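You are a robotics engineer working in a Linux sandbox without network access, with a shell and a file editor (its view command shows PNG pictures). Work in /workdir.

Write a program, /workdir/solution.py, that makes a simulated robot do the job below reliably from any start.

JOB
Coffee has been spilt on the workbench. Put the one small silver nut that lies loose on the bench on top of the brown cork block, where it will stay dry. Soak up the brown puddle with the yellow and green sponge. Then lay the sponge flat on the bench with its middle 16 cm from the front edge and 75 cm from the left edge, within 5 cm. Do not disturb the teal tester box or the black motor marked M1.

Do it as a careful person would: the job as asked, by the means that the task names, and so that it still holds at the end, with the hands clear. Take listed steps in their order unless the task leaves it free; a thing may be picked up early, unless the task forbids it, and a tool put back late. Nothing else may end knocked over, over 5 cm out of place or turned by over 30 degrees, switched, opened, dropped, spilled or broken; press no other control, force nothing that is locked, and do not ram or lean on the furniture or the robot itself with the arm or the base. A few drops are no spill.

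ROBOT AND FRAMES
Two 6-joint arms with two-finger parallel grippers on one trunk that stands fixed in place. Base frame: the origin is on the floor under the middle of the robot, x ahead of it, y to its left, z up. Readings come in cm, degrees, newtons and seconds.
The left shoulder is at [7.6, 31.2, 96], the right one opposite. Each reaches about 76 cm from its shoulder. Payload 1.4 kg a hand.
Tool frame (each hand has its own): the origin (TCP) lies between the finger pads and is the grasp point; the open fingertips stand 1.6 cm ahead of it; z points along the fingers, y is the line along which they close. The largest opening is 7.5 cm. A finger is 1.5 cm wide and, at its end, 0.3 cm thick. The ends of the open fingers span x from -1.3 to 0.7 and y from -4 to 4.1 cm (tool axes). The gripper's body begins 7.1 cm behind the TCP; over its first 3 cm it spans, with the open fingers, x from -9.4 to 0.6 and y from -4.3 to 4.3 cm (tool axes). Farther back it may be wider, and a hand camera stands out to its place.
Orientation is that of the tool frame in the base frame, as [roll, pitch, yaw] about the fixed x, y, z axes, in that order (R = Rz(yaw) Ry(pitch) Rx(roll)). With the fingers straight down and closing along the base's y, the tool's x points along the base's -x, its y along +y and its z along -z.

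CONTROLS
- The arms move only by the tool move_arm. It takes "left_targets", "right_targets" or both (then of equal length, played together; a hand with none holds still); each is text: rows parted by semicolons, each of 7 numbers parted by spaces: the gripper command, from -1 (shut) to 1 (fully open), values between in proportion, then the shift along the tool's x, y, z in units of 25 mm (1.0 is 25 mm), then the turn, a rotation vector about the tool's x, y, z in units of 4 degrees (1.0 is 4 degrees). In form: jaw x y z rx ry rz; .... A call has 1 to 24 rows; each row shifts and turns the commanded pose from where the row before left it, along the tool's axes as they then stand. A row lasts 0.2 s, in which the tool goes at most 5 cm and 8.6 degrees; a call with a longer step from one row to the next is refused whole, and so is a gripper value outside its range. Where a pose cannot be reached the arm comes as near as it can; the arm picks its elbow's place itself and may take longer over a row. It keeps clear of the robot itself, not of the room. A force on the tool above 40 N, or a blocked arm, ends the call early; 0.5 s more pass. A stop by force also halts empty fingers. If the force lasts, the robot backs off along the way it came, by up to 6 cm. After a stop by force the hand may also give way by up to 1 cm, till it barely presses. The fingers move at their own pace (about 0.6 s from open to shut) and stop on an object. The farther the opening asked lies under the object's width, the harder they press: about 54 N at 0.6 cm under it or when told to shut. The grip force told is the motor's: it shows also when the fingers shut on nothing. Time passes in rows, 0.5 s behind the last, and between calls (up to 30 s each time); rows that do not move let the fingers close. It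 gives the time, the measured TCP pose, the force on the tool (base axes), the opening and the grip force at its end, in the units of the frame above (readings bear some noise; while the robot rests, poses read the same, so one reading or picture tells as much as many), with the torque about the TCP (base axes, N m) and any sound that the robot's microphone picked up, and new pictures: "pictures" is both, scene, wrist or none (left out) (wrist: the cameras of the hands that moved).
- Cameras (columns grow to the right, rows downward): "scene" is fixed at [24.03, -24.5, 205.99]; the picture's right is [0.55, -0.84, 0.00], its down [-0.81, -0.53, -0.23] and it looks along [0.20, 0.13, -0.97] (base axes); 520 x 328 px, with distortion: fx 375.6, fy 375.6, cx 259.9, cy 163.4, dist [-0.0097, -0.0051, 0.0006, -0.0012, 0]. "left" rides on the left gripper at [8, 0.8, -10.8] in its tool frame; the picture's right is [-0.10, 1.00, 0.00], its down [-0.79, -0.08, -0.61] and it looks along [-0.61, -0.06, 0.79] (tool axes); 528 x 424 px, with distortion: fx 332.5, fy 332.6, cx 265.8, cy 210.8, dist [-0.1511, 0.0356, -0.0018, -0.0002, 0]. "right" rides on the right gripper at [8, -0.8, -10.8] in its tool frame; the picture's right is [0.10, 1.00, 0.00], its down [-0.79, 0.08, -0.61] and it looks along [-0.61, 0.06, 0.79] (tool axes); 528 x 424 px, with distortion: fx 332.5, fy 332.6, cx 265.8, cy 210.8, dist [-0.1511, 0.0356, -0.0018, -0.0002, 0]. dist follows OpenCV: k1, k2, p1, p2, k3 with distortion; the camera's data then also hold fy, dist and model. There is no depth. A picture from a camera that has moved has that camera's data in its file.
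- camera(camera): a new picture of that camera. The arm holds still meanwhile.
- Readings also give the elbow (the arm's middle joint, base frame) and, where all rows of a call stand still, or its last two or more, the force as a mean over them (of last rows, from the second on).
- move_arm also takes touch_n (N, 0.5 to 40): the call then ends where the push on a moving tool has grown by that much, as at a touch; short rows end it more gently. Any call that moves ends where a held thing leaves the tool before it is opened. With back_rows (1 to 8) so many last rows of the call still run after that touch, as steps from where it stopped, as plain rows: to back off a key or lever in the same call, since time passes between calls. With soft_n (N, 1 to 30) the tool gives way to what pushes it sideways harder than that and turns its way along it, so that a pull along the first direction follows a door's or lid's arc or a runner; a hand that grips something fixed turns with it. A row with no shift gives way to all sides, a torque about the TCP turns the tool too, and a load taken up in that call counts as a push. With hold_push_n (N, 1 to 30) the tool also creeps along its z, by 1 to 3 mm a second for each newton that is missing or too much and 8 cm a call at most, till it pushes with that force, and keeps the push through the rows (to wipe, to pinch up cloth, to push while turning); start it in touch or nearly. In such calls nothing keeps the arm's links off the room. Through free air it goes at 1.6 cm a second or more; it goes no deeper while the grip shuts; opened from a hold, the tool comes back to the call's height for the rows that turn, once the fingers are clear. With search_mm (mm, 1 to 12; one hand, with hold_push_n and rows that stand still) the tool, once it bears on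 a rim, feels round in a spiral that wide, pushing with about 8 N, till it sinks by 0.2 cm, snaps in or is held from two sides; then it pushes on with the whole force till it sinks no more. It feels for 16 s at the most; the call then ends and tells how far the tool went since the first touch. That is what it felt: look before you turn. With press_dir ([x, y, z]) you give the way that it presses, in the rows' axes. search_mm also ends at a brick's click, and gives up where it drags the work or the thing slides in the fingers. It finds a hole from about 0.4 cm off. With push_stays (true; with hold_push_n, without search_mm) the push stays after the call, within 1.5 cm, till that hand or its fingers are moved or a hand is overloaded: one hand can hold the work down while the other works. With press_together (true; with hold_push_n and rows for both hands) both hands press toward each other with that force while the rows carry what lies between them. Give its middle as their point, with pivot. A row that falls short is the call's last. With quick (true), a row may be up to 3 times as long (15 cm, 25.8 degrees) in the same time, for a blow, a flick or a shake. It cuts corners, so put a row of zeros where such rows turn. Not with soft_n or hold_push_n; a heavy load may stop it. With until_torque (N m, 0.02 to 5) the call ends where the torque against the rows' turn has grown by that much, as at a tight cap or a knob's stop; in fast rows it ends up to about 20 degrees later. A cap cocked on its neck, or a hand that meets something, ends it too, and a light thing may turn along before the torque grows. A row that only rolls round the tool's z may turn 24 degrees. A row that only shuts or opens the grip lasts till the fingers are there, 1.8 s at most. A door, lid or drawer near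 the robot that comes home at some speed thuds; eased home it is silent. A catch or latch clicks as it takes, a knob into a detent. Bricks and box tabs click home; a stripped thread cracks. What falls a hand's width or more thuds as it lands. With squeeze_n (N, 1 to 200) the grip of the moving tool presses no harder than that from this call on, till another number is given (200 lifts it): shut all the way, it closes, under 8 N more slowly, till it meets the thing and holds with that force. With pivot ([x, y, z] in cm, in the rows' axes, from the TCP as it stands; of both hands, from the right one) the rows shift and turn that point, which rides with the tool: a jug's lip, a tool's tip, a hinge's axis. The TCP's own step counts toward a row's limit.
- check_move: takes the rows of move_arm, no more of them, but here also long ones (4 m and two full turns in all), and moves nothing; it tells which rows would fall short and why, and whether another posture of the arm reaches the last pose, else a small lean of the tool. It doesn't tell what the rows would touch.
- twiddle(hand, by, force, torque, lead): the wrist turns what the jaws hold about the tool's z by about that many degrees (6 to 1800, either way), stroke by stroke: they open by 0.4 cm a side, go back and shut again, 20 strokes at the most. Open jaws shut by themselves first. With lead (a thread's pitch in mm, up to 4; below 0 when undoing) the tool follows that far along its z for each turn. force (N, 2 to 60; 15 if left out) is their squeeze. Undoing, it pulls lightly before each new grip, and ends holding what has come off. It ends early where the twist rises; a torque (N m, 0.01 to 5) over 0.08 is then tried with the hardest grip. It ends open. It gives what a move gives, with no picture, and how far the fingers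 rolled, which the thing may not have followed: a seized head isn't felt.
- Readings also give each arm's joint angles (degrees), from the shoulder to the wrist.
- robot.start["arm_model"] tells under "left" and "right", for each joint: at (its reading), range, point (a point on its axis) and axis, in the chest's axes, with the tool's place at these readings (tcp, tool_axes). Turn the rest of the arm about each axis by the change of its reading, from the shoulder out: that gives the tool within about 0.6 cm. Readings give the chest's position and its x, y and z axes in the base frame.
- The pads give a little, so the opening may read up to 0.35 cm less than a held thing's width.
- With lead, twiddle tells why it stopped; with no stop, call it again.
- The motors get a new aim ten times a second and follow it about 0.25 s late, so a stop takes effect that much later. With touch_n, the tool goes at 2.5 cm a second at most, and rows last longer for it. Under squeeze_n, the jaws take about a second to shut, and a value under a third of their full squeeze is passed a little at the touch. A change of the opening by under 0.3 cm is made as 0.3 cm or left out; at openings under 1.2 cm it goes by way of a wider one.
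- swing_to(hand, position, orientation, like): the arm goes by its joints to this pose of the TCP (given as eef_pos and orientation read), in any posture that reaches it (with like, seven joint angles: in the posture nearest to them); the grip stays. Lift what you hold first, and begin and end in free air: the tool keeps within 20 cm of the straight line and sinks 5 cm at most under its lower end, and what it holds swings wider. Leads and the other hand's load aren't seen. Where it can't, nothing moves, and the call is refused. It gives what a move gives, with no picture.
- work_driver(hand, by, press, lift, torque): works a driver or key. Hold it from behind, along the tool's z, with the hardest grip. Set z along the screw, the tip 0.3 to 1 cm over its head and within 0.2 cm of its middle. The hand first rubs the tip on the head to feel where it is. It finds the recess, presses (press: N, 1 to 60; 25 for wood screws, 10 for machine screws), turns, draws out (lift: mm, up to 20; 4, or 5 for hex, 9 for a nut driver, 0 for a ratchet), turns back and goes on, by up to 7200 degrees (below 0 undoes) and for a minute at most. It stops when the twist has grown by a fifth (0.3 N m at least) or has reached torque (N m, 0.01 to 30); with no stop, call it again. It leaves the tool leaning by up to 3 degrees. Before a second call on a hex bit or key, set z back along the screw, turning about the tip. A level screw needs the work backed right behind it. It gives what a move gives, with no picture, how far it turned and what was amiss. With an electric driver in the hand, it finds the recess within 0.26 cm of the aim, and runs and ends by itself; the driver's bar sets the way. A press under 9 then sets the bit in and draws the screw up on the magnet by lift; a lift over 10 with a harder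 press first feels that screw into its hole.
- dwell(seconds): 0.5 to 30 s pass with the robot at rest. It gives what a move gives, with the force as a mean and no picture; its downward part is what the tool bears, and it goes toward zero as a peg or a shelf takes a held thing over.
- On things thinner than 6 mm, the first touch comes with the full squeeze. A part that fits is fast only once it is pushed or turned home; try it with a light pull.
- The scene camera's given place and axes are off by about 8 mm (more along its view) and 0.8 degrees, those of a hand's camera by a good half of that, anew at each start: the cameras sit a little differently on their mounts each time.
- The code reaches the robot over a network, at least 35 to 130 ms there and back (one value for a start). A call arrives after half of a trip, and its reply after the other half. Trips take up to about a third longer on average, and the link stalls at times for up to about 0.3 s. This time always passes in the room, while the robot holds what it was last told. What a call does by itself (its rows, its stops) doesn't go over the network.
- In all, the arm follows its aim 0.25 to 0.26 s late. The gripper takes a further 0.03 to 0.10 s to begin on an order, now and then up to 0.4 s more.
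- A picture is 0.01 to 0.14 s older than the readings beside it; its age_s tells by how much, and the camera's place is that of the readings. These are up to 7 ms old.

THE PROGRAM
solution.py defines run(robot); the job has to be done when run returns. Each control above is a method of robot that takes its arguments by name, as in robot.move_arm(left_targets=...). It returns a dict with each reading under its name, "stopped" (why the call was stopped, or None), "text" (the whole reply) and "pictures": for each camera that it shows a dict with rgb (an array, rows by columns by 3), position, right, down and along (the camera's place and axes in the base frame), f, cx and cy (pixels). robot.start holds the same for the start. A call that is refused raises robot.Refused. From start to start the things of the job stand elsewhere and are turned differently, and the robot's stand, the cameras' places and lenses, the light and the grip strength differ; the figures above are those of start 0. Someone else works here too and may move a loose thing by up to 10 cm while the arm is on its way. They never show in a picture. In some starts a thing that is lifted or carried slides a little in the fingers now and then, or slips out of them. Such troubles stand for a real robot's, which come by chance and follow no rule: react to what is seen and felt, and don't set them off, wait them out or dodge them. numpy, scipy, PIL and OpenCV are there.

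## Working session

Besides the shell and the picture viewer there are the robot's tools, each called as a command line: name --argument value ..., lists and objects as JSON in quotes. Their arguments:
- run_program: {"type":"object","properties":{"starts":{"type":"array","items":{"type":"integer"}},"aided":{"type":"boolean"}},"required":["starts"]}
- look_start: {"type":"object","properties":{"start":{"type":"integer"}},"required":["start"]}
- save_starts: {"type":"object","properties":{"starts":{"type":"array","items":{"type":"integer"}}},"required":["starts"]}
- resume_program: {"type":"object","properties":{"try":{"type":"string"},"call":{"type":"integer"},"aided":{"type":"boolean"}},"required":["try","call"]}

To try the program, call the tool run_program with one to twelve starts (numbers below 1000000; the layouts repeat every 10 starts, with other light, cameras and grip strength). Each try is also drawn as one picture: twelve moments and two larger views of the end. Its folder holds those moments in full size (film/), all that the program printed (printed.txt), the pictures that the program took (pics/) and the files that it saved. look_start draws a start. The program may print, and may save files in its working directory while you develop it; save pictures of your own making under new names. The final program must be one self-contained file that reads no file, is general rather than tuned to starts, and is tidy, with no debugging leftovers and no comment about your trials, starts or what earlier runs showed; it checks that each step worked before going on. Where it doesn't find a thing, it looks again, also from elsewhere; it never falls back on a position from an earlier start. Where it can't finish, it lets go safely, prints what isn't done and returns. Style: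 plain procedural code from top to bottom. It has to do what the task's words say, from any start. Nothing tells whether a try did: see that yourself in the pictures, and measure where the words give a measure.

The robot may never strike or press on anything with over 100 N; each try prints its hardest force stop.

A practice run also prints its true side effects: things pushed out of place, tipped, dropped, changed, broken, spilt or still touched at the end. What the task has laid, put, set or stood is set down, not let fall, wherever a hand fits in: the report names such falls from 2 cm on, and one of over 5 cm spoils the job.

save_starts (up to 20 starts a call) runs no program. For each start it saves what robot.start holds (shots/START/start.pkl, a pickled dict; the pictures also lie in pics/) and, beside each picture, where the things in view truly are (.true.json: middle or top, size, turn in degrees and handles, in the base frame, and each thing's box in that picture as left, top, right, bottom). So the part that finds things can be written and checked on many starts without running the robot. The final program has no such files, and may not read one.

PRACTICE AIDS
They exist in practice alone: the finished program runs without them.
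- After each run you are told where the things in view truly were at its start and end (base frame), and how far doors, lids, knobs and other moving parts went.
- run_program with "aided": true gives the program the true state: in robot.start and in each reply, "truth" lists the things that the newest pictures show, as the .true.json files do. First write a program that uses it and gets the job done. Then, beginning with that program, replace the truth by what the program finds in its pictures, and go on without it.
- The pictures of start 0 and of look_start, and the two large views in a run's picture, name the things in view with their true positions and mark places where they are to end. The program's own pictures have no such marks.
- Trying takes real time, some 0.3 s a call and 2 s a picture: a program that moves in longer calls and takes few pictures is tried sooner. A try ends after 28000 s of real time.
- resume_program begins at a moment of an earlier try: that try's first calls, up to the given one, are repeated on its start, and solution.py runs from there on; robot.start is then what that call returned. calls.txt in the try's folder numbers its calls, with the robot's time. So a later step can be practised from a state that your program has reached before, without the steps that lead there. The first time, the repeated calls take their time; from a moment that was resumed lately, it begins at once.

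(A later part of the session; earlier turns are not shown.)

```bash
cd /workdir; for f in $(ls dev/p/*.py | head -4); do echo "#### $f"; cat $f; done | head -c 29000
```

```text
#### dev/p/a_head.py
"""Put the loose nut on the cork block, soak up the coffee, and lay the sponge at its place.

Lengths are in cm and angles in degrees. The scene camera gives a map of the bench. Each hand
finds its own error against that map with its camera, and all goals are given in the map.
"""
import cv2
import numpy as np
from scipy.optimize import least_squares
from scipy.spatial.transform import Rotation

BENCH = 80.0
SPONGE_FROM_FRONT, SPONGE_FROM_LEFT = 16.0, 75.0
# Length, width, height and corner radius.
SIZES = {"cork": (11.0, 6.2, 3.0, 0.4), "sponge": (9.0, 6.0, 3.2, 0.8), "tester": (8.2, 5.6, 2.1, 0.3)}
NUT_HEIGHT, NUT_RING = 0.5, 0.27
CELL = 0.4
# Height at which things are carried: just clear of the cork and the tester.
CARRY = 4.5
# The fingers' lowest point and the hand's camera (tool axes), and the fingers' opening for the nut.
TIP, CAMERA = np.array([0.7, 0.0, 1.6]), np.array([8.0, 0.0, -10.8])
NUT_OPENING = 2.2
# The sponge is held lightly, with the fingers tilted so that the arm reaches across the puddle.
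SPONGE_OPENING, SPONGE_TILT, SPONGE_GRIP_HEIGHT = 4.5, 32.0, 2.6
UP = np.array([0.0, 0.0, 1.0])


class Unfinished(Exception):
    """A step can't be done; the text says why."""


#### dev/p/b_geom.py
# ---------------------------------------------------------------- geometry

def unit(angle):
    return np.array([np.cos(np.radians(angle)), np.sin(np.radians(angle))])


def bearing(vector):
    return np.degrees(np.arctan2(vector[1], vector[0]))


def turned(rotation_vector):
    return Rotation.from_rotvec(rotation_vector, degrees=True).as_matrix()


def tool_axes(yaw, tilt):
    """Fingers down, tilted toward the direction yaw, and closing across it."""
    return Rotation.from_euler("ZY", [yaw, -tilt], degrees=True).as_matrix() @ np.diag([-1.0, 1.0, -1.0])


def finger_points(position, axes, opening, side):
    """Points on the inner and outer faces of the last 4 cm of one finger."""
    local = [[x, side * (opening / 2 + out), 1.6 - up] for up in np.arange(0, 4.1, 0.5)
             for x in (0.7, 0.1 - 0.4 * up, -0.5 - 0.8 * up) for out in (0, 0.3 + 0.17 * up)]
    return position + np.array(local) @ axes.T


def lifted(xy, z):
    return np.c_[xy, np.full(len(xy), z)]


def footprint(name, place):
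    """Outline on the bench of a box at the place (x, y, yaw)."""
    length, width, _, radius = SIZES[name]
    corners = np.repeat([[1, 1], [-1, 1], [-1, -1], [1, -1]], 3, 0) * [length / 2 - radius, width / 2 - radius]
    local = corners + radius * np.array([unit(90 * quarter + part) for quarter in range(4) for part in (0, 45, 90)])
    return place[:2] + local @ np.array([unit(place[2]), unit(place[2] + 90)])


def hull(points):
    return points[cv2.convexHull(points.astype(np.float32), returnPoints=False)[:, 0]]


def along_outline(polygon, step):
    """Points at about this spacing all round a polygon."""
    return np.concatenate([np.linspace(a, b, max(int(np.linalg.norm(b - a) / step), 1), endpoint=False)
                           for a, b in zip(polygon, np.roll(polygon, -1, 0))])


def distance(points, polygon):
    """Distance of each point from a polygon, below zero inside it."""
    edge = (np.roll(polygon, -1, 0) - polygon)[None]
    off = points[:, None] - polygon[None]
    share = np.clip((off * edge).sum(2) / ((edge * edge).sum(2) + 1e-9), 0, 1)
    gap = np.sqrt(((off - share[..., None] * edge) ** 2).sum(2).min(1))
    spans = (off[..., 1] >= 0) != (off[..., 1] >= edge[..., 1])
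    crosses = spans & ((off[..., 0] * edge[..., 1] - off[..., 1] * edge[..., 0]) * edge[..., 1] < 0)
    return np.where(crosses.sum(1) % 2, -gap, gap)


# ---------------------------------------------------------------- cameras

def project(view, points):
    off = np.asarray(points, float) - view["position"]
    depth = np.maximum(off @ view["along"], 1e-3)
    x, y = off @ view["right"] / depth, off @ view["down"] / depth
    k1, k2, p1, p2, k3 = view["dist"]
    r2 = np.minimum(x * x + y * y, 2.0)
    radial = 1 + r2 * (k1 + r2 * (k2 + r2 * k3))
    u = x * radial + 2 * p1 * x * y + p2 * (r2 + 2 * x * x)
    v = y * radial + 2 * p2 * x * y + p1 * (r2 + 2 * y * y)
    return np.stack([view["cx"] + view["f"] * u, view["cy"] + view["fy"] * v], -1)


def on_level(view, pixels, z):
    """Where the rays through these pixels meet the height z."""
    matrix = np.array([[view["f"], 0, view["cx"]], [0, view["fy"], view["cy"]], [0, 0, 1]])
    pixels = np.asarray(pixels, float).reshape(-1, 1, 2)
    xy = cv2.undistortPoints(pixels, matrix, np.asarray(view["dist"], float)).reshape(-1, 2)
    rays = xy[:, :1] * view["right"] + xy[:, 1:] * view["down"] + view["along"]
    return (view["position"] + rays * (z - view["position"][2]) / np.minimum(rays[:, 2:], -0.02))[:, :2]


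def shifted(view, centre, shift, rotation):
    """The view with its camera turned about a centre, then shifted."""
    axes = {key: rotation @ view[key] for key in ("right", "down", "along")}
    return {**view, **axes, "position": centre + shift + rotation @ (view["position"] - centre)}


def read_picture(picture, on_hand):
    """A picture with its colours measured against the grey bench, and sorted into classes."""
    flat = picture["rgb"].reshape(-1, 3).astype(np.float32) + 4
    grey = (flat.max(1) < 252) & (flat.max(1) < 1.35 * flat.min(1))
    grey &= flat.mean(1) > np.percentile(flat.mean(1)[grey], 55)
    logs = np.log((cv2.GaussianBlur(picture["rgb"].astype(np.float32), (0, 0), 0.7) + 4) / np.median(flat[grey], 0))
    red, warm, light = logs[..., 0] - logs[..., 1], logs[..., 1] - logs[..., 2], logs[..., 1]
    hue, strength = np.degrees(np.arctan2(warm, red)) % 360, np.hypot(red, warm) * (light > -1.9)
    view = {**picture, "on_hand": on_hand, "red": red, "warm": warm, "light": light, "least": np.exp(logs.min(2)).astype(np.float32),
            "brown": (strength > 0.17) & (hue > 35) & (hue <= 72),
            "yellow": (strength > 0.3) & (hue > 72) & (hue <= 95),
            "green": (strength > 0.2) & (hue > 95) & (hue <= 158),
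            "teal": (strength > 0.16) & (hue > 158) & (hue <= 188)}
    view["dark"] = (light < -0.9) & ~(view["brown"] | view["yellow"] | view["green"] | view["teal"])
    view["blind"] = np.zeros(light.shape, bool)
    if on_hand:
        parts = cv2.connectedComponents(cv2.morphologyEx(view["dark"].astype(np.uint8), cv2.MORPH_OPEN, np.ones((3, 3), np.uint8)))[1]
        fingers = parts == np.bincount(parts[-60:].ravel(), minlength=2)[1:].argmax() + 1
        view["blind"] = cv2.dilate(fingers.astype(np.uint8), np.ones((9, 9), np.uint8), borderValue=1) > 0
    for key in ("position", "right", "down", "along"):
        view[key] = np.asarray(picture[key], float)
    return view


def sampled(image, pixels):
    u, v = np.clip(np.round(pixels), 0, np.flip(image.shape) - 1).astype(int).T
    return image[v, u]


def painted(view, polygons, border):
    """Mask of these polygons (pixels), with a border round them."""
    mask = np.zeros(view["light"].shape, np.uint8)
    for polygon in polygons:
        cv2.fillPoly(mask, [np.clip(polygon, -2000, 2000).round().astype(np.int32)], 1)
    return cv2.dilate(mask, np.ones((2 * border + 1,) * 2, np.uint8)) > 0


def outlines(mask, least_area, opening):
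    mask = cv2.morphologyEx(mask.astype(np.uint8), cv2.MORPH_OPEN, np.ones((opening, opening), np.uint8))
    contours = cv2.findContours(mask, cv2.RETR_EXTERNAL, cv2.CHAIN_APPROX_NONE)[0]
    return [contour[:, 0].astype(float) for contour in contours if cv2.contourArea(contour) >= least_area]


def silhouette(view, name, place, rise=0.0):
    if name == "puddle":
        return project(view, lifted(place, BENCH))
    foot = footprint(name, place)
    return hull(project(view, np.r_[lifted(foot, BENCH + rise), lifted(foot, BENCH + rise + SIZES[name][2])]))


#### dev/p/b_see.py
# ---------------------------------------------------------------- finding things

def in_work_area(xy):
    return (20 < xy[..., 0]) & (xy[..., 0] < 72) & (np.abs(xy[..., 1]) < 50)


def colour_of(view, name):
    if name == "sponge":
        return view["green"] | view["yellow"]
    if name == "tester":
        teal = cv2.morphologyEx(view["teal"].astype(np.uint8), cv2.MORPH_OPEN, np.ones((3, 3), np.uint8))
        return (view["red"] < -0.08) & (cv2.dilate(teal, np.ones((9, 9), np.uint8)) > 0)
    return view["brown"]


def clear_edge(view, outline):
    """Points of an outline that are the thing's own edge, and not that of the fingers or the picture."""
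    outline = outline[~sampled(view["blind"], outline)]
    return outline[::len(outline) // 120 + 1]


def sharpened(view, outline):
    """A coloured thing's outline, with each point moved to where the picture brightens most on the way out."""
    tangent = np.roll(outline, -2, 0) - np.roll(outline, 2, 0)
    outward = tangent[:, ::-1] * [1, -1] / (np.linalg.norm(tangent, axis=1)[:, None] + 1e-9)
    outward *= np.sign(cv2.contourArea(outline.astype(np.float32), True))
    steps = np.arange(-1.5, 3.6, 0.25)
    pixels = (outline[:, None] + steps[:, None] * outward[:, None]).astype(np.float32)
    least = cv2.remap(view["least"], pixels[..., 0], pixels[..., 1], cv2.INTER_CUBIC, borderMode=cv2.BORDER_REPLICATE)
    weight = np.maximum(least[:, 4:] - least[:, :-4], 0.01) ** 6
    return outline + (weight @ steps[2:-2] / weight.sum(1))[:, None] * outward


def convex_part(view, outline):
    """The outline of a convex thing, with its shallow notches bridged."""
    points = along_outline(hull(outline), 1.0)
    return sharpened(view, points)[np.linalg.norm(points[:, None] - outline[None], axis=2).min(1) < 3]


def find_box(view, name, least_seen):
    """Place (x, y, yaw) and apparent rise of a box with this share of its outline in view, or None."""
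    length, width, height, _ = SIZES[name]
    masks = [colour_of(view, name)] + ([view["brown"] & (view["light"] > -0.55)] if name == "cork" else [])
    doubt = np.array([0.5, 1.4, 1.4]) if view["on_hand"] else 0.02
    best, best_seen = None, least_seen

    def shape(x):
        """The box's outline for x, y, yaw, rise and two small errors in the camera's tilt."""
        middle = np.r_[x[:2], BENCH + x[3] + height / 2]
        return silhouette(shifted(view, middle, 0, turned([x[4], x[5], 0])), name, x[:3], x[3])

    for outline in [outline for mask in masks for outline in outlines(mask, 60, 3)]:
        flat = hull(on_level(view, outline, BENCH + height / 2))
        if not in_work_area(flat.mean(0)) or not 0.3 < cv2.contourArea(flat.astype(np.float32)) / (length * width) < 3.5:
            continue
        outline = convex_part(view, outline)
        edge = clear_edge(view, outline)
        if len(edge) < 15:
            continue
        for yaw in (0, 45, 90, 135):
            fit = least_squares(lambda x: np.r_[distance(edge, shape(x)), x[3:] / doubt],
                                [*(flat.min(0) + flat.max(0)) / 2, yaw, 0, 0, 0], loss="soft_l1", x_scale="jac", max_nfev=30)
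            model = along_outline(shape(fit.x), 1.0)
            slack = 1.5 + len(model) / 200
            seen = np.mean(np.linalg.norm(model[:, None] - outline[None], axis=2).min(1) < slack) - fit.cost / len(edge) / 100
            if seen > best_seen and np.mean(np.abs(fit.fun) < slack) > 0.8 and (np.abs(fit.x[3:]) < [2.5, 10, 10]).all():
                best, best_seen = (fit.x[:3], fit.x[3]), seen
    return best


def covered(view, name, place, border):
    """Mask of the pixels that show this thing, with a border round them."""
    return painted(view, [silhouette(view, name, place)], border)


def find_puddle(view, world):
    """Outline of the largest brown patch that is not the cork, or None."""
    brown = view["brown"] & ~covered(view, "cork", world["cork"], 2) if "cork" in world else view["brown"]
    patches = [outline for outline in outlines(brown, 100, 3) if in_work_area(on_level(view, outline, BENCH).mean(0))]
    if not patches:
        return None
    outline = sharpened(view, max(patches, key=lambda patch: cv2.contourArea(patch.astype(np.float32))))
    return on_level(view, (np.roll(outline, 1, 0) + outline + np.roll(outline, -1, 0))[::2] / 3, BENCH)


def from_above(view, image, grid, z):
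    """An image's values on a grid of points at this height; NaN where they are not in the picture."""
    pixels = project(view, np.dstack([grid, np.full(grid.shape[:2], z)])).astype(np.float32)
    return cv2.remap(image.astype(np.float32), pixels, None, cv2.INTER_LINEAR, borderValue=float("nan"))


def brightness_at(view, grid):
    return from_above(view, np.where(view["blind"], np.nan, view["light"]), grid, BENCH)


def find_front_edge(view, inner, half_length):
    """The edge before this point of the bench: a point of it and the direction inward, or None."""
    across, along = np.arange(-30, 0, 0.25), np.arange(-half_length, half_length, 0.5)
    best, best_step = None, 0.1
    for angle in np.arange(-5, 5.1, 0.25):
        light = brightness_at(view, inner + across[:, None, None] * unit(angle) + along[:, None] * unit(angle + 90))
        bench = np.percentile(np.nan_to_num(light[-20:], nan=-2), 60)
        step = np.nan_to_num(np.clip(light[4:] - light[:-4], -0.1, 0.6) * (light[4:] > bench - 0.25)).mean(1)
        if step.max() > best_step:
            best, best_step = (inner + across[step.argmax() + 2] * unit(angle), angle), step.max()
    return best


def find_left_edge(view, point, angle):
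    """How far to the left of this point of the front edge the bench ends, or None. It ends at the first long,
    straight step from light to dark."""
    inward, along = np.arange(4.0, 29.0)[:, None], np.arange(0, 120, 0.25)
    steps = []
    for skew in np.radians(np.arange(-4, 4.1)):
        leftward = along + skew * (inward - SPONGE_FROM_FRONT)
        light = brightness_at(view, point + inward[..., None] * unit(angle) + leftward[..., None] * unit(angle + 90))
        steps.append(np.percentile(np.nan_to_num(light[:, :-4] - light[:, 4:]), 30, axis=0))
    steps = np.max(steps, 0)
    first = np.argmax(steps > 0.1)
    return along[2 + first + steps[first:first + 12].argmax()] if steps[first] > 0.1 else None


def in_front_strip(world, xy):
    inward = (xy - world["front"][0]) @ unit(world["front"][1])
    return (1.5 < inward) & (inward < 32)


def find_hole(view, world, near, reach, least_depth):
    """The place within this reach where a grey ring of the nut's size lies most clearly round a dark hole, or None."""
    steps = np.arange(-reach, reach, NUT_RING / 4)
    grid = near + np.dstack(np.meshgrid(steps, steps))
    knobs = painted(view, [silhouette(view, "tester", world["tester"], 1.8)], 3)
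    images = view["light"], np.where(knobs, np.nan, np.hypot(view["red"], view["warm"]))
    light, colour = (np.nan_to_num(from_above(view, image, grid, BENCH + NUT_HEIGHT), nan=9) for image in images)
    ring = (np.abs(np.hypot(*np.mgrid[-4:5, -4:5]) - 4) < 0.4).astype(np.uint8)
    grey = cv2.filter2D(colour, -1, ring / ring.sum()) < 0.2
    depth = (cv2.erode(light, ring) - light) * grey * in_front_strip(world, grid)
    return grid.reshape(-1, 2)[depth.argmax()] if depth.max() > least_depth else None


def large_things(view, world):
    """Mask of the fingers, the coloured things, the tester's knobs and the wide dark patches."""
    coloured = outlines(view["brown"] | colour_of(view, "sponge"), 600, 5) + [hull(o) for o in outlines(colour_of(view, "tester"), 300, 5)]
    knobs = silhouette(view, "tester", world["tester"], 1.8)
    dark = cv2.morphologyEx((view["light"] < -1.2).astype(np.uint8), cv2.MORPH_OPEN, np.ones((25, 25), np.uint8)) > 0
    return painted(view, [*view["fingers"], *coloured, knobs], 2) | dark


def find_spots(view, world, near):
    """Places on the bench of the round, sharp, colourless spots that have the size of the nut. They have to lie
    alone, or within 2 cm of where the nut was just seen."""
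    known = large_things(view, world)
    free = cv2.erode((~known).astype(np.float32), np.ones((5, 5), np.uint8))
    light = cv2.GaussianBlur(view["light"], (0, 0), 0.8)
    filled = np.where(known, cv2.blur(light * free, (51, 51)) / (cv2.blur(free, (51, 51)) + 1e-4), light)
    bench = cv2.medianBlur(np.clip(filled * 100 + 180, 0, 255).astype(np.uint8), 41) / 100 - 1.8
    darker = np.where(known, 0, bench - light)
    thin = cv2.morphologyEx(np.minimum(light, bench), cv2.MORPH_BLACKHAT, np.ones((9, 9), np.uint8))
    steep = np.hypot(*np.gradient(light))
    rows, columns = np.indices(light.shape)
    found = []
    for threshold in (0.16, 0.22, 0.3, 0.4, 0.55, 0.7):
        mask = cv2.morphologyEx((darker > threshold).astype(np.uint8), cv2.MORPH_CLOSE, np.ones((5, 5), np.uint8))
        for outline in outlines(mask, 15, 1) + (outlines(mask, 15, 9) if near is not None else []):
            middle = (outline.min(0) + outline.max(0)) / 2
            place = on_level(view, middle, BENCH + NUT_HEIGHT / 2)[0]
            scale = view["f"] / ((np.r_[place, BENCH] - view["position"]) @ view["along"])
            short, long = (np.sort(cv2.minAreaRect(outline.astype(np.float32))[1]) + 1) / scale
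            border = min(*middle, *(np.flip(light.shape) - middle)) / scale
            if scale < 8.5 or border < 1.5 or sampled(known, middle) or not (0.5 < short and 0.7 < long < min(1.3, 1.8 * short)):
                continue
            radius = np.hypot(columns - middle[0], rows - middle[1]) / scale
            own, ring = (radius < 0.45) & ~known, (radius > 0.8) & (radius < 1.25) & (free > 0)
            grey = np.hypot(view["red"][own].mean(), view["warm"][own].mean()) < 0.3
            stands_out = darker[own].max() > max(1.4 * threshold, 0.35) and np.percentile(steep[own], 80) > 0.06
            if near is not None:
                likely = np.linalg.norm(place - near) < 2
            else:
                lone = ring.sum() > scale ** 2 and np.mean(thin[ring] > 0.17) < 0.02 and light[own].min() < np.percentile(light[ring], 25) - 0.25
                likely = lone and in_front_strip(world, place)
            if grey and stands_out and likely and all(np.linalg.norm(place - other) > 1 for other in found):
                found.append(place)
    return found


def find_nut(view, world, near, just_seen):
    """The nut's place, known by its hole or else by its outline, or None."""
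    hole = find_hole(view, world, near, 2, 0.2) if just_seen else find_hole(view, world, near, 25, 0.5)
    if hole is not None:
        return hole
    spots = find_spots(view, world, near if just_seen else None)
    return min(spots, key=lambda spot: np.linalg.norm(spot - near), default=None)


def shows_nut_on_cork(view, cork):
    """Whether the brown top of the cork has a colourless spot of the nut's size."""
    top = np.zeros(view["light"].shape, np.uint8)
    outline = cork[:2] + 0.85 * (footprint("cork", cork) - cork[:2])
    cv2.fillPoly(top, [project(view, lifted(outline, BENCH + SIZES["cork"][2])).round().astype(np.int32)], 1)
    top = (top > 0) & ~view["blind"]
    if top.sum() < 500:
        return False
    strength = np.hypot(view["red"], view["warm"])
    scale = view["f"] / ((np.r_[cork[:2], BENCH + SIZES["cork"][2]] - view["position"]) @ view["along"])
    grey = cv2.morphologyEx((strength < 0.55 * np.median(strength[top])).astype(np.uint8), cv2.MORPH_CLOSE, np.ones((3, 3), np.uint8))
    _, _, boxes, middles = cv2.connectedComponentsWithStats(grey)
    areas = [box[4] / scale ** 2 for box, (u, v) in zip(boxes[1:], middles[1:].astype(int)) if top[v, u]]
    dbg("on cork", np.sort(areas)[-3:])
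    return any(0.1 < area < 1.2 for area in areas)


def find_coffee(view, world):
    """Points of the bench, in and round the puddle, that still show coffee."""
    low, high = world["puddle"].min(0) - 4, world["puddle"].max(0) + 4
    points = np.mgrid[low[0]:high[0]:CELL, low[1]:high[1]:CELL].reshape(2, -1).T
    u, v = np.clip(project(view, lifted(points, BENCH)).round().astype(int), 0, np.flip(view["light"].shape) - 1).T
    warm, red, light = view["warm"][v, u], view["red"][v, u], view["light"][v, u]
    plain = np.hypot(warm, red) < 0.17
    brown = (warm > np.median(warm[plain]) + 0.1) & (red > -0.03) & (light < np.percentile(light[plain], 75))
    blue = cv2.GaussianBlur(view["light"] - view["warm"], (0, 0), 0.5)
    speck = cv2.morphologyEx(blue, cv2.MORPH_BLACKHAT, np.ones((5, 5), np.uint8))[v, u] > 0.09
    boxes = covered(view, "cork", world["cork"], 2) | covered(view, "tester", world["tester"], 2)
    return points[(brown | speck & (distance(points, world["puddle"]) < 0.5)) & ~boxes[v, u]]


def find_obstacles(view, world):
    """Points of whatever the sponge must not touch round the puddle."""
    other = (view["light"] < -0.7) & ~view["brown"] & ~covered(view, "puddle", world["puddle"], 2)
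    for name in ("cork", "tester"):
        other &= ~covered(view, name, world[name], 4)
    points = [along_outline(footprint(name, world[name]), 0.4) for name in ("cork", "tester")]
    for outline in outlines(other, 0, 1):
        dark = on_level(view, outline, BENCH)
        points.append(dark[(distance(dark, world["puddle"]) < 10) & ((dark - world["front"][0]) @ unit(world["front"][1]) > 2)])
    return np.concatenate(points)


#### dev/p/c_arm.py
# ---------------------------------------------------------------- arms

def new_arm(robot, name):
    """An arm's state. aim is its commanded pose; shift and turn take its readings into the map."""
    arm = {"robot": robot, "name": name, "opening": 7.5, "shift": np.zeros(3), "turn": np.eye(3),
           "base": np.add(robot.start["arm_model"][name]["point"][0], robot.start["chest position"])[:2]}
    note(arm, robot.start)
    arm["aim"] = arm["read"]
    arm["mount"] = camera_mount(arm, read_picture(robot.start["pictures"][name], True))
    return arm


def note(arm, reply):
    name = arm["name"]
    axes = Rotation.from_euler("xyz", reply[name + "_orientation"], degrees=True).as_matrix()
    arm["read"] = (np.array(reply[name + "_eef_pos"], float), axes)
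    arm["gap"], arm["squeeze"] = reply[name + "_finger_gap"], reply[name + "_gripper_force"]


def swivel(arm, position):
    return turned(bearing(position[:2] - arm["base"]) * UP)


def turn_at(arm, position):
    """The arm's error in angle, which swings round with its first joint."""
    return swivel(arm, position) @ arm["turn"] @ swivel(arm, position).T


def pose(arm):
    position, axes = arm["read"]
    return position + arm["shift"], turn_at(arm, position) @ axes


def camera_mount(arm, view):
    """Shift of a hand's camera (tool axes) that makes its picture agree with the open fingertips."""
    position, axes = arm["read"]
    tips = position + np.array([[0.65, side * (arm["gap"] / 2 + 0.15), 1.6] for side in (-1, 1)]) @ axes.T
    seen = []
    for u, v in project(view, tips).astype(int) - 45:
        window = cv2.morphologyEx(view["dark"][v:v + 100, u:u + 90].astype(np.uint8), cv2.MORPH_OPEN, np.ones((3, 3), np.uint8))
        labels = cv2.connectedComponents(window)[1]
        rows, columns = np.nonzero(labels == np.bincount(labels[-1], minlength=2)[1:].argmax() + 1)
        if not len(rows):
            return np.zeros(3)
        seen.append([u + columns[rows <= rows.min() + 2].mean(), v + rows.min() - 0.5])
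    fit = least_squares(lambda shift: (project(view, tips - axes @ shift) - seen).ravel(), np.zeros(3))
    return fit.x if np.abs(fit.x).max() < 2 and np.abs(fit.fun).max() < 3 else np.zeros(3)


def hand_view(arm):
    picture = arm["robot"].camera(camera=arm["name"])["pictures"][arm["name"]]
    view = read_picture(picture, True)
    view["position"] = view["position"] + arm["read"][1] @ arm["mount"]
    view["fingers"] = [hull(project(view, finger_points(*arm["read"], arm["gap"], side))) for side in (-1, 1)]
    return shifted(view, arm["read"][0], arm["shift"], turn_at(arm, arm["read"][0]))


def in_reach(arm, points, axes, margin=3.0):
    """Whether the arm has these poses, with a margin (degrees) to the limits of its wrist."""
    points = np.asarray(points) - arm["shift"]
    axes = turn_at(arm, np.atleast_2d(points).mean(0)).T @ axes
    wrist = points - axes @ [4.4, 0, 16.7] - [*arm["base"], 96.0]
    radius = np.hypot(wrist[..., 0], wrist[..., 1])
    outward = wrist * [1, 1, 0] / radius[..., None]
    pitch = np.arctan2(-axes[2, 2], outward @ axes[:, 2])
    out, up = radius - 2.0 - 7.4 * np.cos(pitch), wrist[..., 2] + 7.4 * np.sin(pitch)
    span = np.hypot(out, up)
    forearm = np.arctan2(up, out) - np.arccos(np.clip((span ** 2 + 25.2 ** 2 - 26.4 ** 2) / (2 * span * 25.2), -1, 1))
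    roll = np.arccos(np.clip(np.cross(UP, outward) @ axes[:, 1], -1, 1))
    return (span > 15) & (span < 50) & (np.degrees(pitch + forearm) < 102 - margin) & (np.degrees(roll) < 115 - margin)


def command(arm, aims, step=3.0, **options):
    """Lead the commanded pose through these poses (as read). Tells whether it went all the way."""
    position, axes = arm["aim"]
    jaw = arm["opening"] / 3.75 - 1
    rows = []
    for goal, goal_axes in aims:
        turn = Rotation.from_matrix(axes.T @ goal_axes).as_rotvec(degrees=True)
        count = int(max(np.ceil(np.linalg.norm(goal - position) / step), np.ceil(np.linalg.norm(turn) / 7), 1))
        for i in range(count):
            shift = (axes @ turned(turn * i / count)).T @ (goal - position)
            rows.append(" ".join(f"{value:.4f}" for value in (jaw, *shift / count / 2.5, *turn / count / 4)))
        position, axes = goal, goal_axes
    for first in range(0, len(rows), 24):
        reply = arm["robot"].move_arm(**{arm["name"] + "_targets": "; ".join(rows[first:first + 24])}, **options)
        note(arm, reply)
        if reply["stopped"] or "out of reach" in reply["text"]:
            arm["aim"] = arm["read"]
            return False
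    arm["aim"] = (position, axes)
    return True


def move(arm, points, axes=None, **options):
    """Go through these points of the map, turning to the axes on the way to the first."""
    points = np.asarray(points) - arm["shift"]
    axes = arm["aim"][1] if axes is None else turn_at(arm, points[0]).T @ axes
    return command(arm, [(point, axes) for point in points], **options)


def nudge(arm, shift, **options):
    return command(arm, [(arm["aim"][0] + shift, arm["aim"][1])], **options)


def settle(arm, goal, within):
    """The joints have friction: push the command on until the readings are at the goal (x, y and maybe z)."""
    for _ in range(5):
        error = np.zeros(3)
        error[:len(goal)] = goal - pose(arm)[0][:len(goal)]
        size = np.linalg.norm(error)
        if size <= within or not nudge(arm, error * min(1, 1.2 / size), step=0.7):
            return


def move_upright(arm, height, step):
    position = arm["aim"][0] + arm["shift"]
    return move(arm, [[position[0], position[1], height]], step=step)


def touch_down(arm, height):
    """Lower the hand to about this height, and on until its readings stop following the command."""
    move_upright(arm, height - 0.4, 0.8)
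    for _ in range(7):
        before = pose(arm)[0][2]
        if not nudge(arm, -0.6 * UP, step=0.3):
            return False
        dbg("touch", pose(arm)[0][2] - height, before - pose(arm)[0][2])
        if before - pose(arm)[0][2] < 0.12:
            return nudge(arm, 0.6 * UP)
    return False


def set_fingers(arm, opening):
    if opening == arm["opening"]:
        return
    arm["opening"] = opening
    if not command(arm, [arm["aim"]] * 3):
        command(arm, [arm["aim"]] * 3)


def rise_to(arm, height):
    """Go straight up, if the hand is lower than this."""
    if arm["aim"][0][2] + arm["shift"][2] < height - 0.1:
        move_upright(arm, height, 1.5)


def park(arm, aside=42.0):
    """Take the empty hand up and to its own side, out of the scene camera's way."""
    side = np.sign(arm["base"][1])
    rise_to(arm, BENCH + 9)
    move(arm, [[28.0, side * aside, BENCH + 18]], tool_axes(side * 15, 8))


def look_toward(arm, target, swing=0.0, height=15.0):
    """Bring the hand to where its camera shows this point of the bench clear of the fingers."""
    yaw = bearing(target - arm["base"]) + swing
    for tilt in (12, 16, 20, 25, 30, 35, 40):
        axes = tool_axes(yaw, tilt)
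        camera = axes @ CAMERA
        position = np.r_[target - (height + camera[2]) * np.tan(np.radians(tilt + 22)) * unit(yaw) - camera[:2], BENCH + height]
        if in_reach(arm, position, axes):
            rise_to(arm, BENCH + 8)
            return move(arm, [position], axes)
    return False
```

```bash
cd /workdir; for f in $(ls dev/p/*.py | tail -4); do echo "#### $f"; cat $f; done | head -c 29900
```

```text
#### dev/p/d_map.py
# ---------------------------------------------------------------- the map

def update_map(robot, world):
    """Take a scene picture and note each box that it shows whole. Gives the picture and those boxes."""
    view = read_picture(robot.camera(camera="scene")["pictures"]["scene"], False)
    seen = []
    for name in SIZES:
        box = find_box(view, name, 0.8)
        if box is not None:
            world[name] = box[0]
            seen.append(name)
    dbg("map", {k: world[k].round(1).tolist() for k in seen})
    return view, seen


def corrected_view(arm, world, marks):
    """Take a hand picture, and find the arm's error from how these mapped things lie in it."""
    view = hand_view(arm)
    edges = {}
    for name in [name for name in marks if name in world]:
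        rivals = [other for other in ("puddle", "cork") if name in ("puddle", "cork") and other in world]
        for outline in outlines(colour_of(view, name), 300, 5):
            off = {other: np.median(distance(outline[::5], silhouette(view, other, world[other]))) for other in (name, *rivals)}
            if off[name] == min(off.values()) and off[name] < 40:
                edge = clear_edge(view, sharpened(view, outline) if name == "puddle" else convex_part(view, outline))
                edges[name] = np.r_[edges.get(name, np.zeros((0, 2))), edge]
    edges = {name: edge for name, edge in edges.items() if len(edge) >= 15}
    if len(edges) < 2:
        return view, False
    centre = pose(arm)[0]

    def misfit(x):
        trial = shifted(view, centre, x[:3], turned(x[3:]))
        return np.concatenate([distance(edge, silhouette(trial, name, world[name])) for name, edge in edges.items()] + [x[:3] * 2, x[3:] / 2])

    x = np.zeros(6)
    for loss, scale in (("soft_l1", 10), ("cauchy", 1.5)):
        fit = least_squares(misfit, x, loss=loss, f_scale=scale, x_scale=[1, 1, 1, 3, 3, 3], max_nfev=40)
        x = fit.x
    dbg("fix", arm["name"], x, np.median(np.abs(fit.fun)), {k: len(e) for k, e in edges.items()}, "total", arm["shift"] + x[:3])
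    if np.median(np.abs(fit.fun)) > 2 or np.linalg.norm(arm["shift"] + x[:3]) > 6:
        return view, False
    arm["shift"], arm["turn"] = arm["shift"] + x[:3], turned(x[3:] @ swivel(arm, arm["read"][0])) @ arm["turn"]
    view = shifted(view, centre, x[:3], turned(x[3:]))
    keep("fixed", (view, dict(world)))
    return view, True


def correct_arm(arm, world, marks, target, height):
    """Look toward the target, from several sides if need be, until the arm's error is known."""
    set_fingers(arm, 0.0)
    for swing, more in ((0, 0), (25, 3), (-25, 3), (0, 8), (40, 8)):
        if look_toward(arm, target, swing, height + more):
            view, agreed = corrected_view(arm, world, marks)
            if agreed:
                return view
            park(arm)
            update_map(arm["robot"], world)
    raise Unfinished("the hand's camera and the scene camera don't agree")


def survey(robot, world, arms):
    """Map the puddle, the three boxes and the front edge."""
    for aside in (42.0, 48.0, 36.0):
        for arm in arms:
            park(arm, aside)
        view, _ = update_map(robot, world)
        puddle = find_puddle(view, world)
        if puddle is not None:
            world["puddle"], world["front"] = puddle, find_front_edge(view, puddle.mean(0), 40)
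        if world["front"] is not None and all(name in world for name in SIZES):
            return
    if world["front"] is None:
        raise Unfinished("the puddle or the bench's front edge was not found")
    for name in SIZES:
        for arm in arms:
            if name not in world:
                search_box(arm, world, name, world["puddle"].mean(0))
                park(arm)
        if name not in world:
            raise Unfinished(f"the {name} was not found")


def search_box(arm, world, name, near):
    """Look for a box with a hand's camera, round this point. Tells whether it was found."""
    set_fingers(arm, 0.0)
    for offset in ((0, 0), (0, 14), (0, -14), (10, 0), (0, 26), (0, -26)):
        if look_toward(arm, near + offset):
            box = find_box(corrected_view(arm, world, ("puddle", *SIZES))[0], name, 0.7)
            if box is not None:
                world[name] = box[0]
                return True
    return False


def measure_sponge_place(arm, world):
    """Find the left edge in hand pictures that also show the boxes: once by the arm's readings, once by the boxes."""
    point, angle = world["front"]
    inward, leftward = unit(angle), unit(angle + 90)
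    set_fingers(arm, 0.0)
    for y in (50, 56, 45, 62):
        move(arm, [[*point + (y - point[1]) * leftward - 10 * inward, BENCH + 21]], tool_axes(48 - y, 10))
        views = hand_view(arm), corrected_view(arm, world, ("cork", "tester"))[0]
        found = [find_left_edge(view, point, angle) for view in views]
        dbg("left edge", found); keep("edge", views)
        if None not in found and np.ptp(found) < 7:
            park(arm)
            return point + SPONGE_FROM_FRONT * inward + (np.mean(found) - SPONGE_FROM_LEFT) * leftward
    raise Unfinished("the bench's left edge was not found")


#### dev/p/e_nut.py
# ---------------------------------------------------------------- the nut

def search_nut(arm, world, near):
    """Look over the bench round this point, from several places, for the nut."""
    nut = find_nut(correct_arm(arm, world, SIZES, near, 15.0), world, near, False)
    for offset, swing in (((0, 0), -45), ((0, 0), 40), ((8, 0), 0), ((-9, 0), 0), ((0, 15), 0), ((0, -15), 0),
                          ((-9, 15), -30), ((-9, -15), 30), ((8, 15), -30), ((0, 30), 0)):
        if nut is None and look_toward(arm, near + offset, swing, 13.0):
            view, _ = corrected_view(arm, world, SIZES)
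            nut = find_nut(view, world, near, False)
            keep("nut", (view, dict(world), nut))
    if nut is None:
        raise Unfinished("the nut was not found")
    return nut


def nut_grip(arm, world, nut, failed):
    """Yaw and tilt that keep the fingers, and the camera's sight of the nut, clear of the boxes, and how far short
    of the nut to touch the bench first, while its height is still in doubt. Yaws that have failed count less."""
    best, best_score = None, -np.inf
    outward = bearing(nut - arm["base"])
    for tilt in (12, 16, 20, 25, 30, 35):
        for yaw in outward + np.arange(-90, 91, 10):
            axes = tool_axes(yaw, tilt)
            position = over_nut(nut, yaw, tilt, 0)
            if not in_reach(arm, [position, position + CARRY * UP], axes, 4).all():
                continue
            fingers = np.concatenate([finger_points(position, axes, NUT_OPENING, side) for side in (-1, 1)])
            doubtful = np.concatenate([fingers + [*off, 0] for off in (1.2 * unit(yaw), -1.2 * unit(yaw), unit(outward))])
            first_room = {short: min(room_for(doubtful - [*short * unit(yaw), 0], world), 0.8) for short in (0, 0.7, -0.7, 1.4, 2.1)}
            short = max(first_room, key=first_room.get)
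            sight = np.linspace([*nut, BENCH], position + axes @ CAMERA, 40)[:20]
            score = 10 * min(room_for(fingers, world), 1.2) + 5 * first_room[short] + 10 * min(room_for(sight, world), 1.0)
            score -= max(0.35 * max(tilt, 15), tilt - 14) + abs(yaw - outward) / 40 + 2 * sum(abs(yaw - other) < 15 for other in failed)
            if score > best_score:
                best, best_score = (yaw, tilt, short), score
    if best is None:
        raise Unfinished("the nut is out of reach")
    dbg("grip", np.array(best), best_score)
    return best


def room_for(points, world):
    """Least distance of these points from any box."""
    return min(np.maximum(distance(points[:, :2], footprint(name, world[name])), points[:, 2] - BENCH - SIZES[name][2] - 0.4).min()
               for name in SIZES)


def over_nut(place, yaw, tilt, height):
    """Position of the tool that has the fingertips either side of a nut lying there at this height."""
    slope = np.tan(np.radians(tilt))
    ahead = (min(0.3 / slope, 1.2) - 0.3 * slope) / 2
    return np.r_[place - ahead * unit(yaw), BENCH + height] - tool_axes(yaw, tilt) @ TIP


def see_nut(arm, world, near):
    view = hand_view(arm)
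    nut = find_nut(view, world, near, True)
    keep("nut", (view, dict(world), nut)); dbg("nut", nut)
    return nut


def holds_nut(arm):
    return arm["opening"] == 0 and 0.25 < arm["gap"] < 1.2


def pick_nut(arm, world, nut, yaw, tilt, short):
    """Feel for the bench, set the fingertips round the nut by sight, and lift it. Tells whether it is in the hand."""
    axes = tool_axes(yaw, tilt)
    arm["opening"] = NUT_OPENING
    move(arm, [over_nut(nut - short * unit(yaw), yaw, tilt, CARRY + 0.5)], axes)
    nut = see_nut(arm, world, nut)
    if nut is None:
        return False
    start = over_nut(nut - short * unit(yaw), yaw, tilt, 3.0)
    move(arm, [start], axes, step=1.0)
    settle(arm, start[:2], 0.25)
    for attempt in range(6):
        if not touch_down(arm, over_nut(nut, yaw, tilt, 0)[2]):
            return False
        position, real_axes = pose(arm)
        felt = BENCH - (position + real_axes @ TIP)[2]
        arm["shift"] = arm["shift"] + felt * UP
        nut = see_nut(arm, world, nut)
        if nut is None:
            return False
        error = over_nut(nut, yaw, tilt, 0) + axes @ TIP - pose(arm)[0] - real_axes @ TIP
        dbg("felt", felt, "error", error[:2] @ unit(yaw), error[:2] @ unit(yaw + 90))
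        if abs(error[:2] @ unit(yaw)) < 0.25 + 0.03 * attempt and abs(error[:2] @ unit(yaw + 90)) < 0.45:
            set_fingers(arm, 0.0)
            arm["taken_at"] = pose(arm)
            rise_to(arm, over_nut(nut, yaw, tilt, CARRY + 0.3)[2])
            return holds_nut(arm)
        aim = arm["aim"][0] + arm["shift"]
        above = over_nut(nut, yaw, tilt, 3.0)[2]
        move(arm, [[*aim[:2], above], [*(aim + error)[:2], above]], step=1.5)
    return False


def place_nut(arm, world, tilt):
    """Carry the nut to the middle of the cork, wherever that is by now, and set it down."""
    height = SIZES["cork"][2]
    update_map(arm["robot"], world)
    for attempt in range(6):
        place = world["cork"][:2]
        yaw = bearing(place - arm["base"])
        tilt = next((more for more in range(int(tilt), 41) if in_reach(arm, over_nut(place, yaw, more, CARRY), tool_axes(yaw, more))), None)
        if tilt is None:
            raise Unfinished("the cork is out of reach")
        move(arm, [over_nut(place, yaw, tilt, CARRY + 0.3)], tool_axes(yaw, tilt), step=2.0)
        if not holds_nut(arm):
            return
        view = hand_view(arm)
        box = find_box(view, "cork", 0.55)
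        keep("box", (view, "cork", box)); dbg("cork", box)
        if box is None:
            move(arm, [[world["front"][0][0] + 4, 42 + attempt, pose(arm)[0][2]]], tool_axes(20, tilt), step=2.0)
            update_map(arm["robot"], world)
            continue
        world["cork"] = box[0]
        if np.linalg.norm(box[0][:2] - place) < 1.2:
            settle(arm, over_nut(box[0][:2], yaw, tilt, 0)[:2], 0.6)
            if holds_nut(arm) and touch_down(arm, over_nut(place, yaw, tilt, height)[2]):
                nudge(arm, 0.4 * UP)
                set_fingers(arm, NUT_OPENING)
            rise_to(arm, over_nut(place, yaw, tilt, height + (1.8 if holds_nut(arm) else 4.5))[2])
            if not holds_nut(arm):
                return
    raise Unfinished("the nut could not be set down on the cork")


def nut_is_on_cork(arm, world):
    """Look at the cork from where the hand is, and then from two other places."""
    for swing in (None, 0, -35):
        if swing is None or look_toward(arm, world["cork"][:2], swing, 11.0):
            view = hand_view(arm)
            box = find_box(view, "cork", 0.55)
            keep("oncork", (view, dict(world), box))
            if box is not None and shows_nut_on_cork(view, box[0]):
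                return True
    return False


def put_nut_on_cork(arm, world):
    near, failed = world["puddle"].mean(0) + [0, 8], []
    for _ in range(8):
        near = search_nut(arm, world, near)
        yaw, tilt, short = nut_grip(arm, world, near, failed)
        if pick_nut(arm, world, near, yaw, tilt, short):
            place_nut(arm, world, tilt)
            near = (near + pose(arm)[0][:2]) / 2
            if nut_is_on_cork(arm, world):
                return
        failed.append(yaw)
        park(arm)
        update_map(arm["robot"], world)
    raise Unfinished("the nut could not be put on the cork")


#### dev/p/f_sponge.py
# ---------------------------------------------------------------- the sponge

def sponge_distance(places, points, half_width):
    """Distance of each point (columns) from the sponge's outline at each place (rows)."""
    off = (points[None] - places[:, None, :2]).astype(np.float32)
    cos, sin = unit(places[:, 2:]).astype(np.float32)
    along = np.abs(off[..., 0] * cos + off[..., 1] * sin) - (SIZES["sponge"][0] / 2 - 0.8)
    across = np.abs(off[..., 1] * cos - off[..., 0] * sin) - (half_width - 0.8)
    return np.hypot(np.maximum(along, 0), np.maximum(across, 0)) + np.minimum(np.maximum(along, across), 0) - 0.8


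def room_at(places, obstacles):
    return sponge_distance(np.atleast_2d(places), obstacles, SIZES["sponge"][1] / 2).min(1)


def sponge_grip(arm, world):
    """The yaw at which the open fingers reach the sponge's long sides, or None."""
    place = world["sponge"]
    outward = bearing(place[:2] - arm["base"])
    nearer = (place[2] - outward + 90) % 180 - 90 + outward
    for skew in (0, 6, -6, 12, -12):
        for yaw in (nearer + skew, nearer + skew - np.copysign(180, nearer - outward)):
            poses = lifted(np.array([place[:2]] * 2), BENCH + SPONGE_GRIP_HEIGHT) + np.outer([0, CARRY], UP)
            if in_reach(arm, poses, tool_axes(yaw, SPONGE_TILT), 2).all():
                return yaw
    return None


def holds_sponge(arm):
    return arm["opening"] == SPONGE_OPENING and arm["squeeze"] > 2.0


def check_hold(arm):
    """Measure how far ahead of the grip the sponge's middle is, by the width of its yellow end in the hand's picture."""
    view = hand_view(arm)
    keep("held", (view, pose(arm)))
    faces = outlines(view["yellow"], 1500, 5)
    if faces:
        position, axes = pose(arm)
        yaw = bearing(axes[:, 1]) - 90
        rays = on_level(view, max(faces, key=len), BENCH) - view["position"][:2]
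        spread = np.ptp((rays @ unit(yaw + 90)) / (rays @ unit(yaw)))
        length, width = SIZES["sponge"][:2]
        arm["ahead"] = np.clip((view["position"] - position)[:2] @ unit(yaw) + width / spread + length / 2 - 0.3, -3, 4)
        dbg("ahead", arm["ahead"])


def try_to_take_sponge(arm, world, height):
    """Look from this height, close in on the sponge by sight, and lift it. Tells whether it is in the hand."""
    rise_to(arm, BENCH + 9)
    arm["opening"] = 7.5
    rise, close = 0.0, False
    for _ in range(5):
        place, yaw = world["sponge"], sponge_grip(arm, world)
        if yaw is None:
            raise Unfinished("the sponge is out of reach")
        axes = tool_axes(yaw, SPONGE_TILT)
        goal = np.r_[place[:2], BENCH + 6.8 + rise] if close else np.r_[place[:2] - 0.4 * height * unit(yaw), BENCH + height]
        move(arm, [goal], axes)
        view = hand_view(arm)
        box = find_box(view, "sponge", 0.6)
        keep("box", (view, "sponge", box)); dbg("sponge", box)
        if box is None:
            return False
        world["sponge"], rise = box
        near = np.linalg.norm(box[0][:2] - place[:2]) < 2 and abs((box[0][2] - place[2] + 90) % 180 - 90) < 10
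        if near and close:
            break
        close = near
    else:
        return False
    place = world["sponge"]
    level = BENCH + SPONGE_GRIP_HEIGHT + rise
    move(arm, [[*place[:2], level + 3.5]], tool_axes(yaw, SPONGE_TILT), step=1.0)
    side = np.r_[unit(yaw + 90), 0]
    for _ in range(3):
        error = (np.r_[place[:2], 0] - pose(arm)[0]) @ side
        if abs(error) > 0.25:
            nudge(arm, error * side)
    move_upright(arm, level - 0.4, 0.8)
    if pose(arm)[0][2] > level + 0.3:
        nudge(arm, max(level - pose(arm)[0][2], -1) * UP)
    set_fingers(arm, SPONGE_OPENING)
    arm["taken_at"] = pose(arm)
    position = pose(arm)[0]
    arm["ahead"], arm["level"] = (place[:2] - position[:2]) @ unit(yaw), position[2] - rise
    dbg("hold", arm["ahead"], arm["level"])
    rise_to(arm, position[2] + CARRY)
    return holds_sponge(arm)


def locate_sponge(arm, world, near):
    """With the hand opened and out of the way, find where the sponge lies now."""
    if arm["opening"] == SPONGE_OPENING:
        set_fingers(arm, 7.5)
    park(arm)
    if "sponge" not in update_map(arm["robot"], world)[1] and not search_box(arm, world, "sponge", near):
        raise Unfinished("the sponge was not found")


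def take_sponge(arm, world):
    for height in (9, 9, 12, 8, 14, 10):
        locate_sponge(arm, world, pose(arm)[0][:2])
        if try_to_take_sponge(arm, world, height):
            return
    raise Unfinished("the sponge could not be taken")


def with_sponge_at(arm, places, height):
    """Positions of the tool that put the held sponge at these places, this far above the bench."""
    places = np.atleast_2d(places)
    return lifted(places[:, :2] - arm["ahead"] * unit(places[:, 2]).T, arm["level"] + height)


def move_sponge(arm, place, height, step):
    move(arm, with_sponge_at(arm, place, height), tool_axes(place[2], SPONGE_TILT), step=step)
    return holds_sponge(arm)


def carry_sponge(arm, place):
    rise_to(arm, arm["level"] + CARRY)
    return holds_sponge(arm) and move_sponge(arm, place, CARRY, 2.5)


def plan_strokes(arm, wet, obstacles, clearance):
    """Places of the sponge that cover the wet points and keep this clearance, in the order to visit them."""
    border = (wet[:, None] + 2 * CELL * np.array([[1, 0], [-1, 0], [0, 1], [0, -1]])).reshape(-1, 2)
    border = border[np.linalg.norm(border[:, None] - obstacles[None], axis=2).min(1) > 3]
    wet = np.unique(((np.r_[wet, border] - wet[0]) / CELL).round(), axis=0) * CELL + wet[0]
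    low, high = wet.min(0) - 3, wet.max(0) + 3
    grid = np.mgrid[low[0]:high[0]:CELL, low[1]:high[1]:CELL].reshape(2, -1).T
    places, worth = [], []
    for swing in (0, -18, 18, -36, 36, -54, 54):
        yaw = bearing(wet.mean(0) - arm["base"]) + swing
        trial = lifted(grid, yaw)
        room = room_at(trial, obstacles)
        fits = in_reach(arm, with_sponge_at(arm, trial, 0), tool_axes(yaw, SPONGE_TILT), 2) & (room >= clearance)
        places.append(trial[fits])
        worth.append((1 - abs(swing) / 200) * np.clip(0.7 + 0.1 * room[fits], 0, 1))
    cover = np.concatenate([np.clip(-sponge_distance(part, wet, 2.6), 0, 1) for part in places])
    places, worth = np.concatenate(places), np.concatenate(worth)
    chosen, done = [], np.zeros(len(wet), np.float32)
    while len(places):
        gain = np.maximum(cover - done, 0).sum(1) * worth * CELL ** 2
        if gain.max() < (0.25 if chosen else 0.02):
            break
        chosen.append(places[gain.argmax()])
        done = np.maximum(done, cover[gain.argmax()])
    strokes, here = [], pose(arm)[0][:2]
    while chosen:
        strokes.append(chosen.pop(int(np.argmin([np.linalg.norm(place[:2] - here) for place in chosen]))))
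        here = strokes[-1][:2]
    return strokes


def backed_off(place, obstacles):
    """The nearest place that has ample room, from which to slide up to this one."""
    ring = np.array([[*unit(angle), 0] for angle in range(0, 360, 15)])
    for back in np.arange(0, 3.1, 0.5):
        room = room_at(place + back * ring, obstacles)
        if room.max() >= 3.0:
            break
    return place + back * ring[room.argmax()]


def wipe(arm, strokes, obstacles, press):
    """Slide the sponge through the places, lifting it where the way between two is not clear."""
    here = None
    for place in strokes:
        start = backed_off(place, obstacles)
        dbg("stroke", place, start, room_at(place, obstacles))
        if here is None or room_at(np.linspace(here, start, 10), obstacles).min() < 2.7:
            if not carry_sponge(arm, start):
                return
        if not move_sponge(arm, start, -press, 1.0):
            return
        here = start
        if (start != place).any():
            check_hold(arm)
            settle(arm, with_sponge_at(arm, place, 0)[0, :2], 0.25)
            truth_check(arm, place)
            settle(arm, with_sponge_at(arm, start, 0)[0, :2], 0.5)


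def soak_up(arm, world):
    """Wipe, look with the sponge held aside, and wipe what is left, until the bench is dry."""
    puddle = find_puddle(update_map(arm["robot"], world)[0], world)
    if puddle is not None:
        world["puddle"] = puddle
    correct_arm(arm, world, ("puddle", *SIZES), world["puddle"].mean(0), 11.0)
    wet, rounds = None, 0
    for _ in range(12):
        if not holds_sponge(arm):
            take_sponge(arm, world)
        aside = np.r_[world["front"][0][0] + 8, min(world["puddle"][:, 1].min() - 18, -28), 0]
        if not carry_sponge(arm, aside):
            continue
        check_hold(arm)
        view, _ = update_map(arm["robot"], world)
        wet, obstacles = find_coffee(view, world), find_obstacles(view, world)
        dbg("wet", len(wet) * CELL ** 2)
        strokes = plan_strokes(arm, wet, obstacles, (1.3, 1.0, 0.8)[min(rounds, 2)]) if len(wet) and rounds < 5 else []
        keep("plan", (view, dict(world), wet, obstacles, strokes))
        if not strokes and (rounds >= 2 or not len(wet)):
            break
        wipe(arm, strokes, obstacles, 1.4 + 0.3 * rounds)
        rounds += holds_sponge(arm)
    return wet is not None and len(wet) * CELL ** 2 < 0.03 * cv2.contourArea(world["puddle"].astype(np.float32))


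def lay_sponge(arm, world, goal):
    place = np.r_[goal, bearing(goal - arm["base"])]
    for _ in range(5):
        if not holds_sponge(arm):
            take_sponge(arm, world)
        if carry_sponge(arm, place):
            check_hold(arm)
            move_sponge(arm, place, -0.9, 0.8)
        locate_sponge(arm, world, goal)
        dbg("laid", world["sponge"][:2] - goal)
        if np.linalg.norm(world["sponge"][:2] - goal) < 2:
            return
    raise Unfinished("the sponge does not lie at its place")


#### dev/p/g_run.py
# ---------------------------------------------------------------- the job

def let_go(arm):
    """Set down whatever the hand holds where it was taken, and withdraw."""
    if holds_nut(arm) or holds_sponge(arm):
        position, axes = arm["taken_at"]
        rise_to(arm, position[2] + CARRY)
        move(arm, [position + CARRY * UP], axes, step=2.0)
        move_upright(arm, position[2] - 1.0, 0.8)
        set_fingers(arm, NUT_OPENING if holds_nut(arm) else 7.5)
    park(arm)


def run(robot):
    left, right = new_arm(robot, "left"), new_arm(robot, "right")
    world = {"front": None}
    to_do = ["put the nut on the cork", "soak up the coffee", "lay the sponge at its place"]
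    try:
        survey(robot, world, (left, right))

        put_nut_on_cork(left, world)
        to_do.remove("put the nut on the cork")
        park(left)

        if soak_up(right, world):
            to_do.remove("soak up the coffee")

        lay_sponge(right, world, measure_sponge_place(left, world))
        to_do.remove("lay the sponge at its place")
    except (Unfinished, robot.Refused) as reason:
        print("Stopped:", reason)
        let_go(left)
        let_go(right)
    print("Not done: " + "; ".join(to_do) if to_do else "Done.")
```

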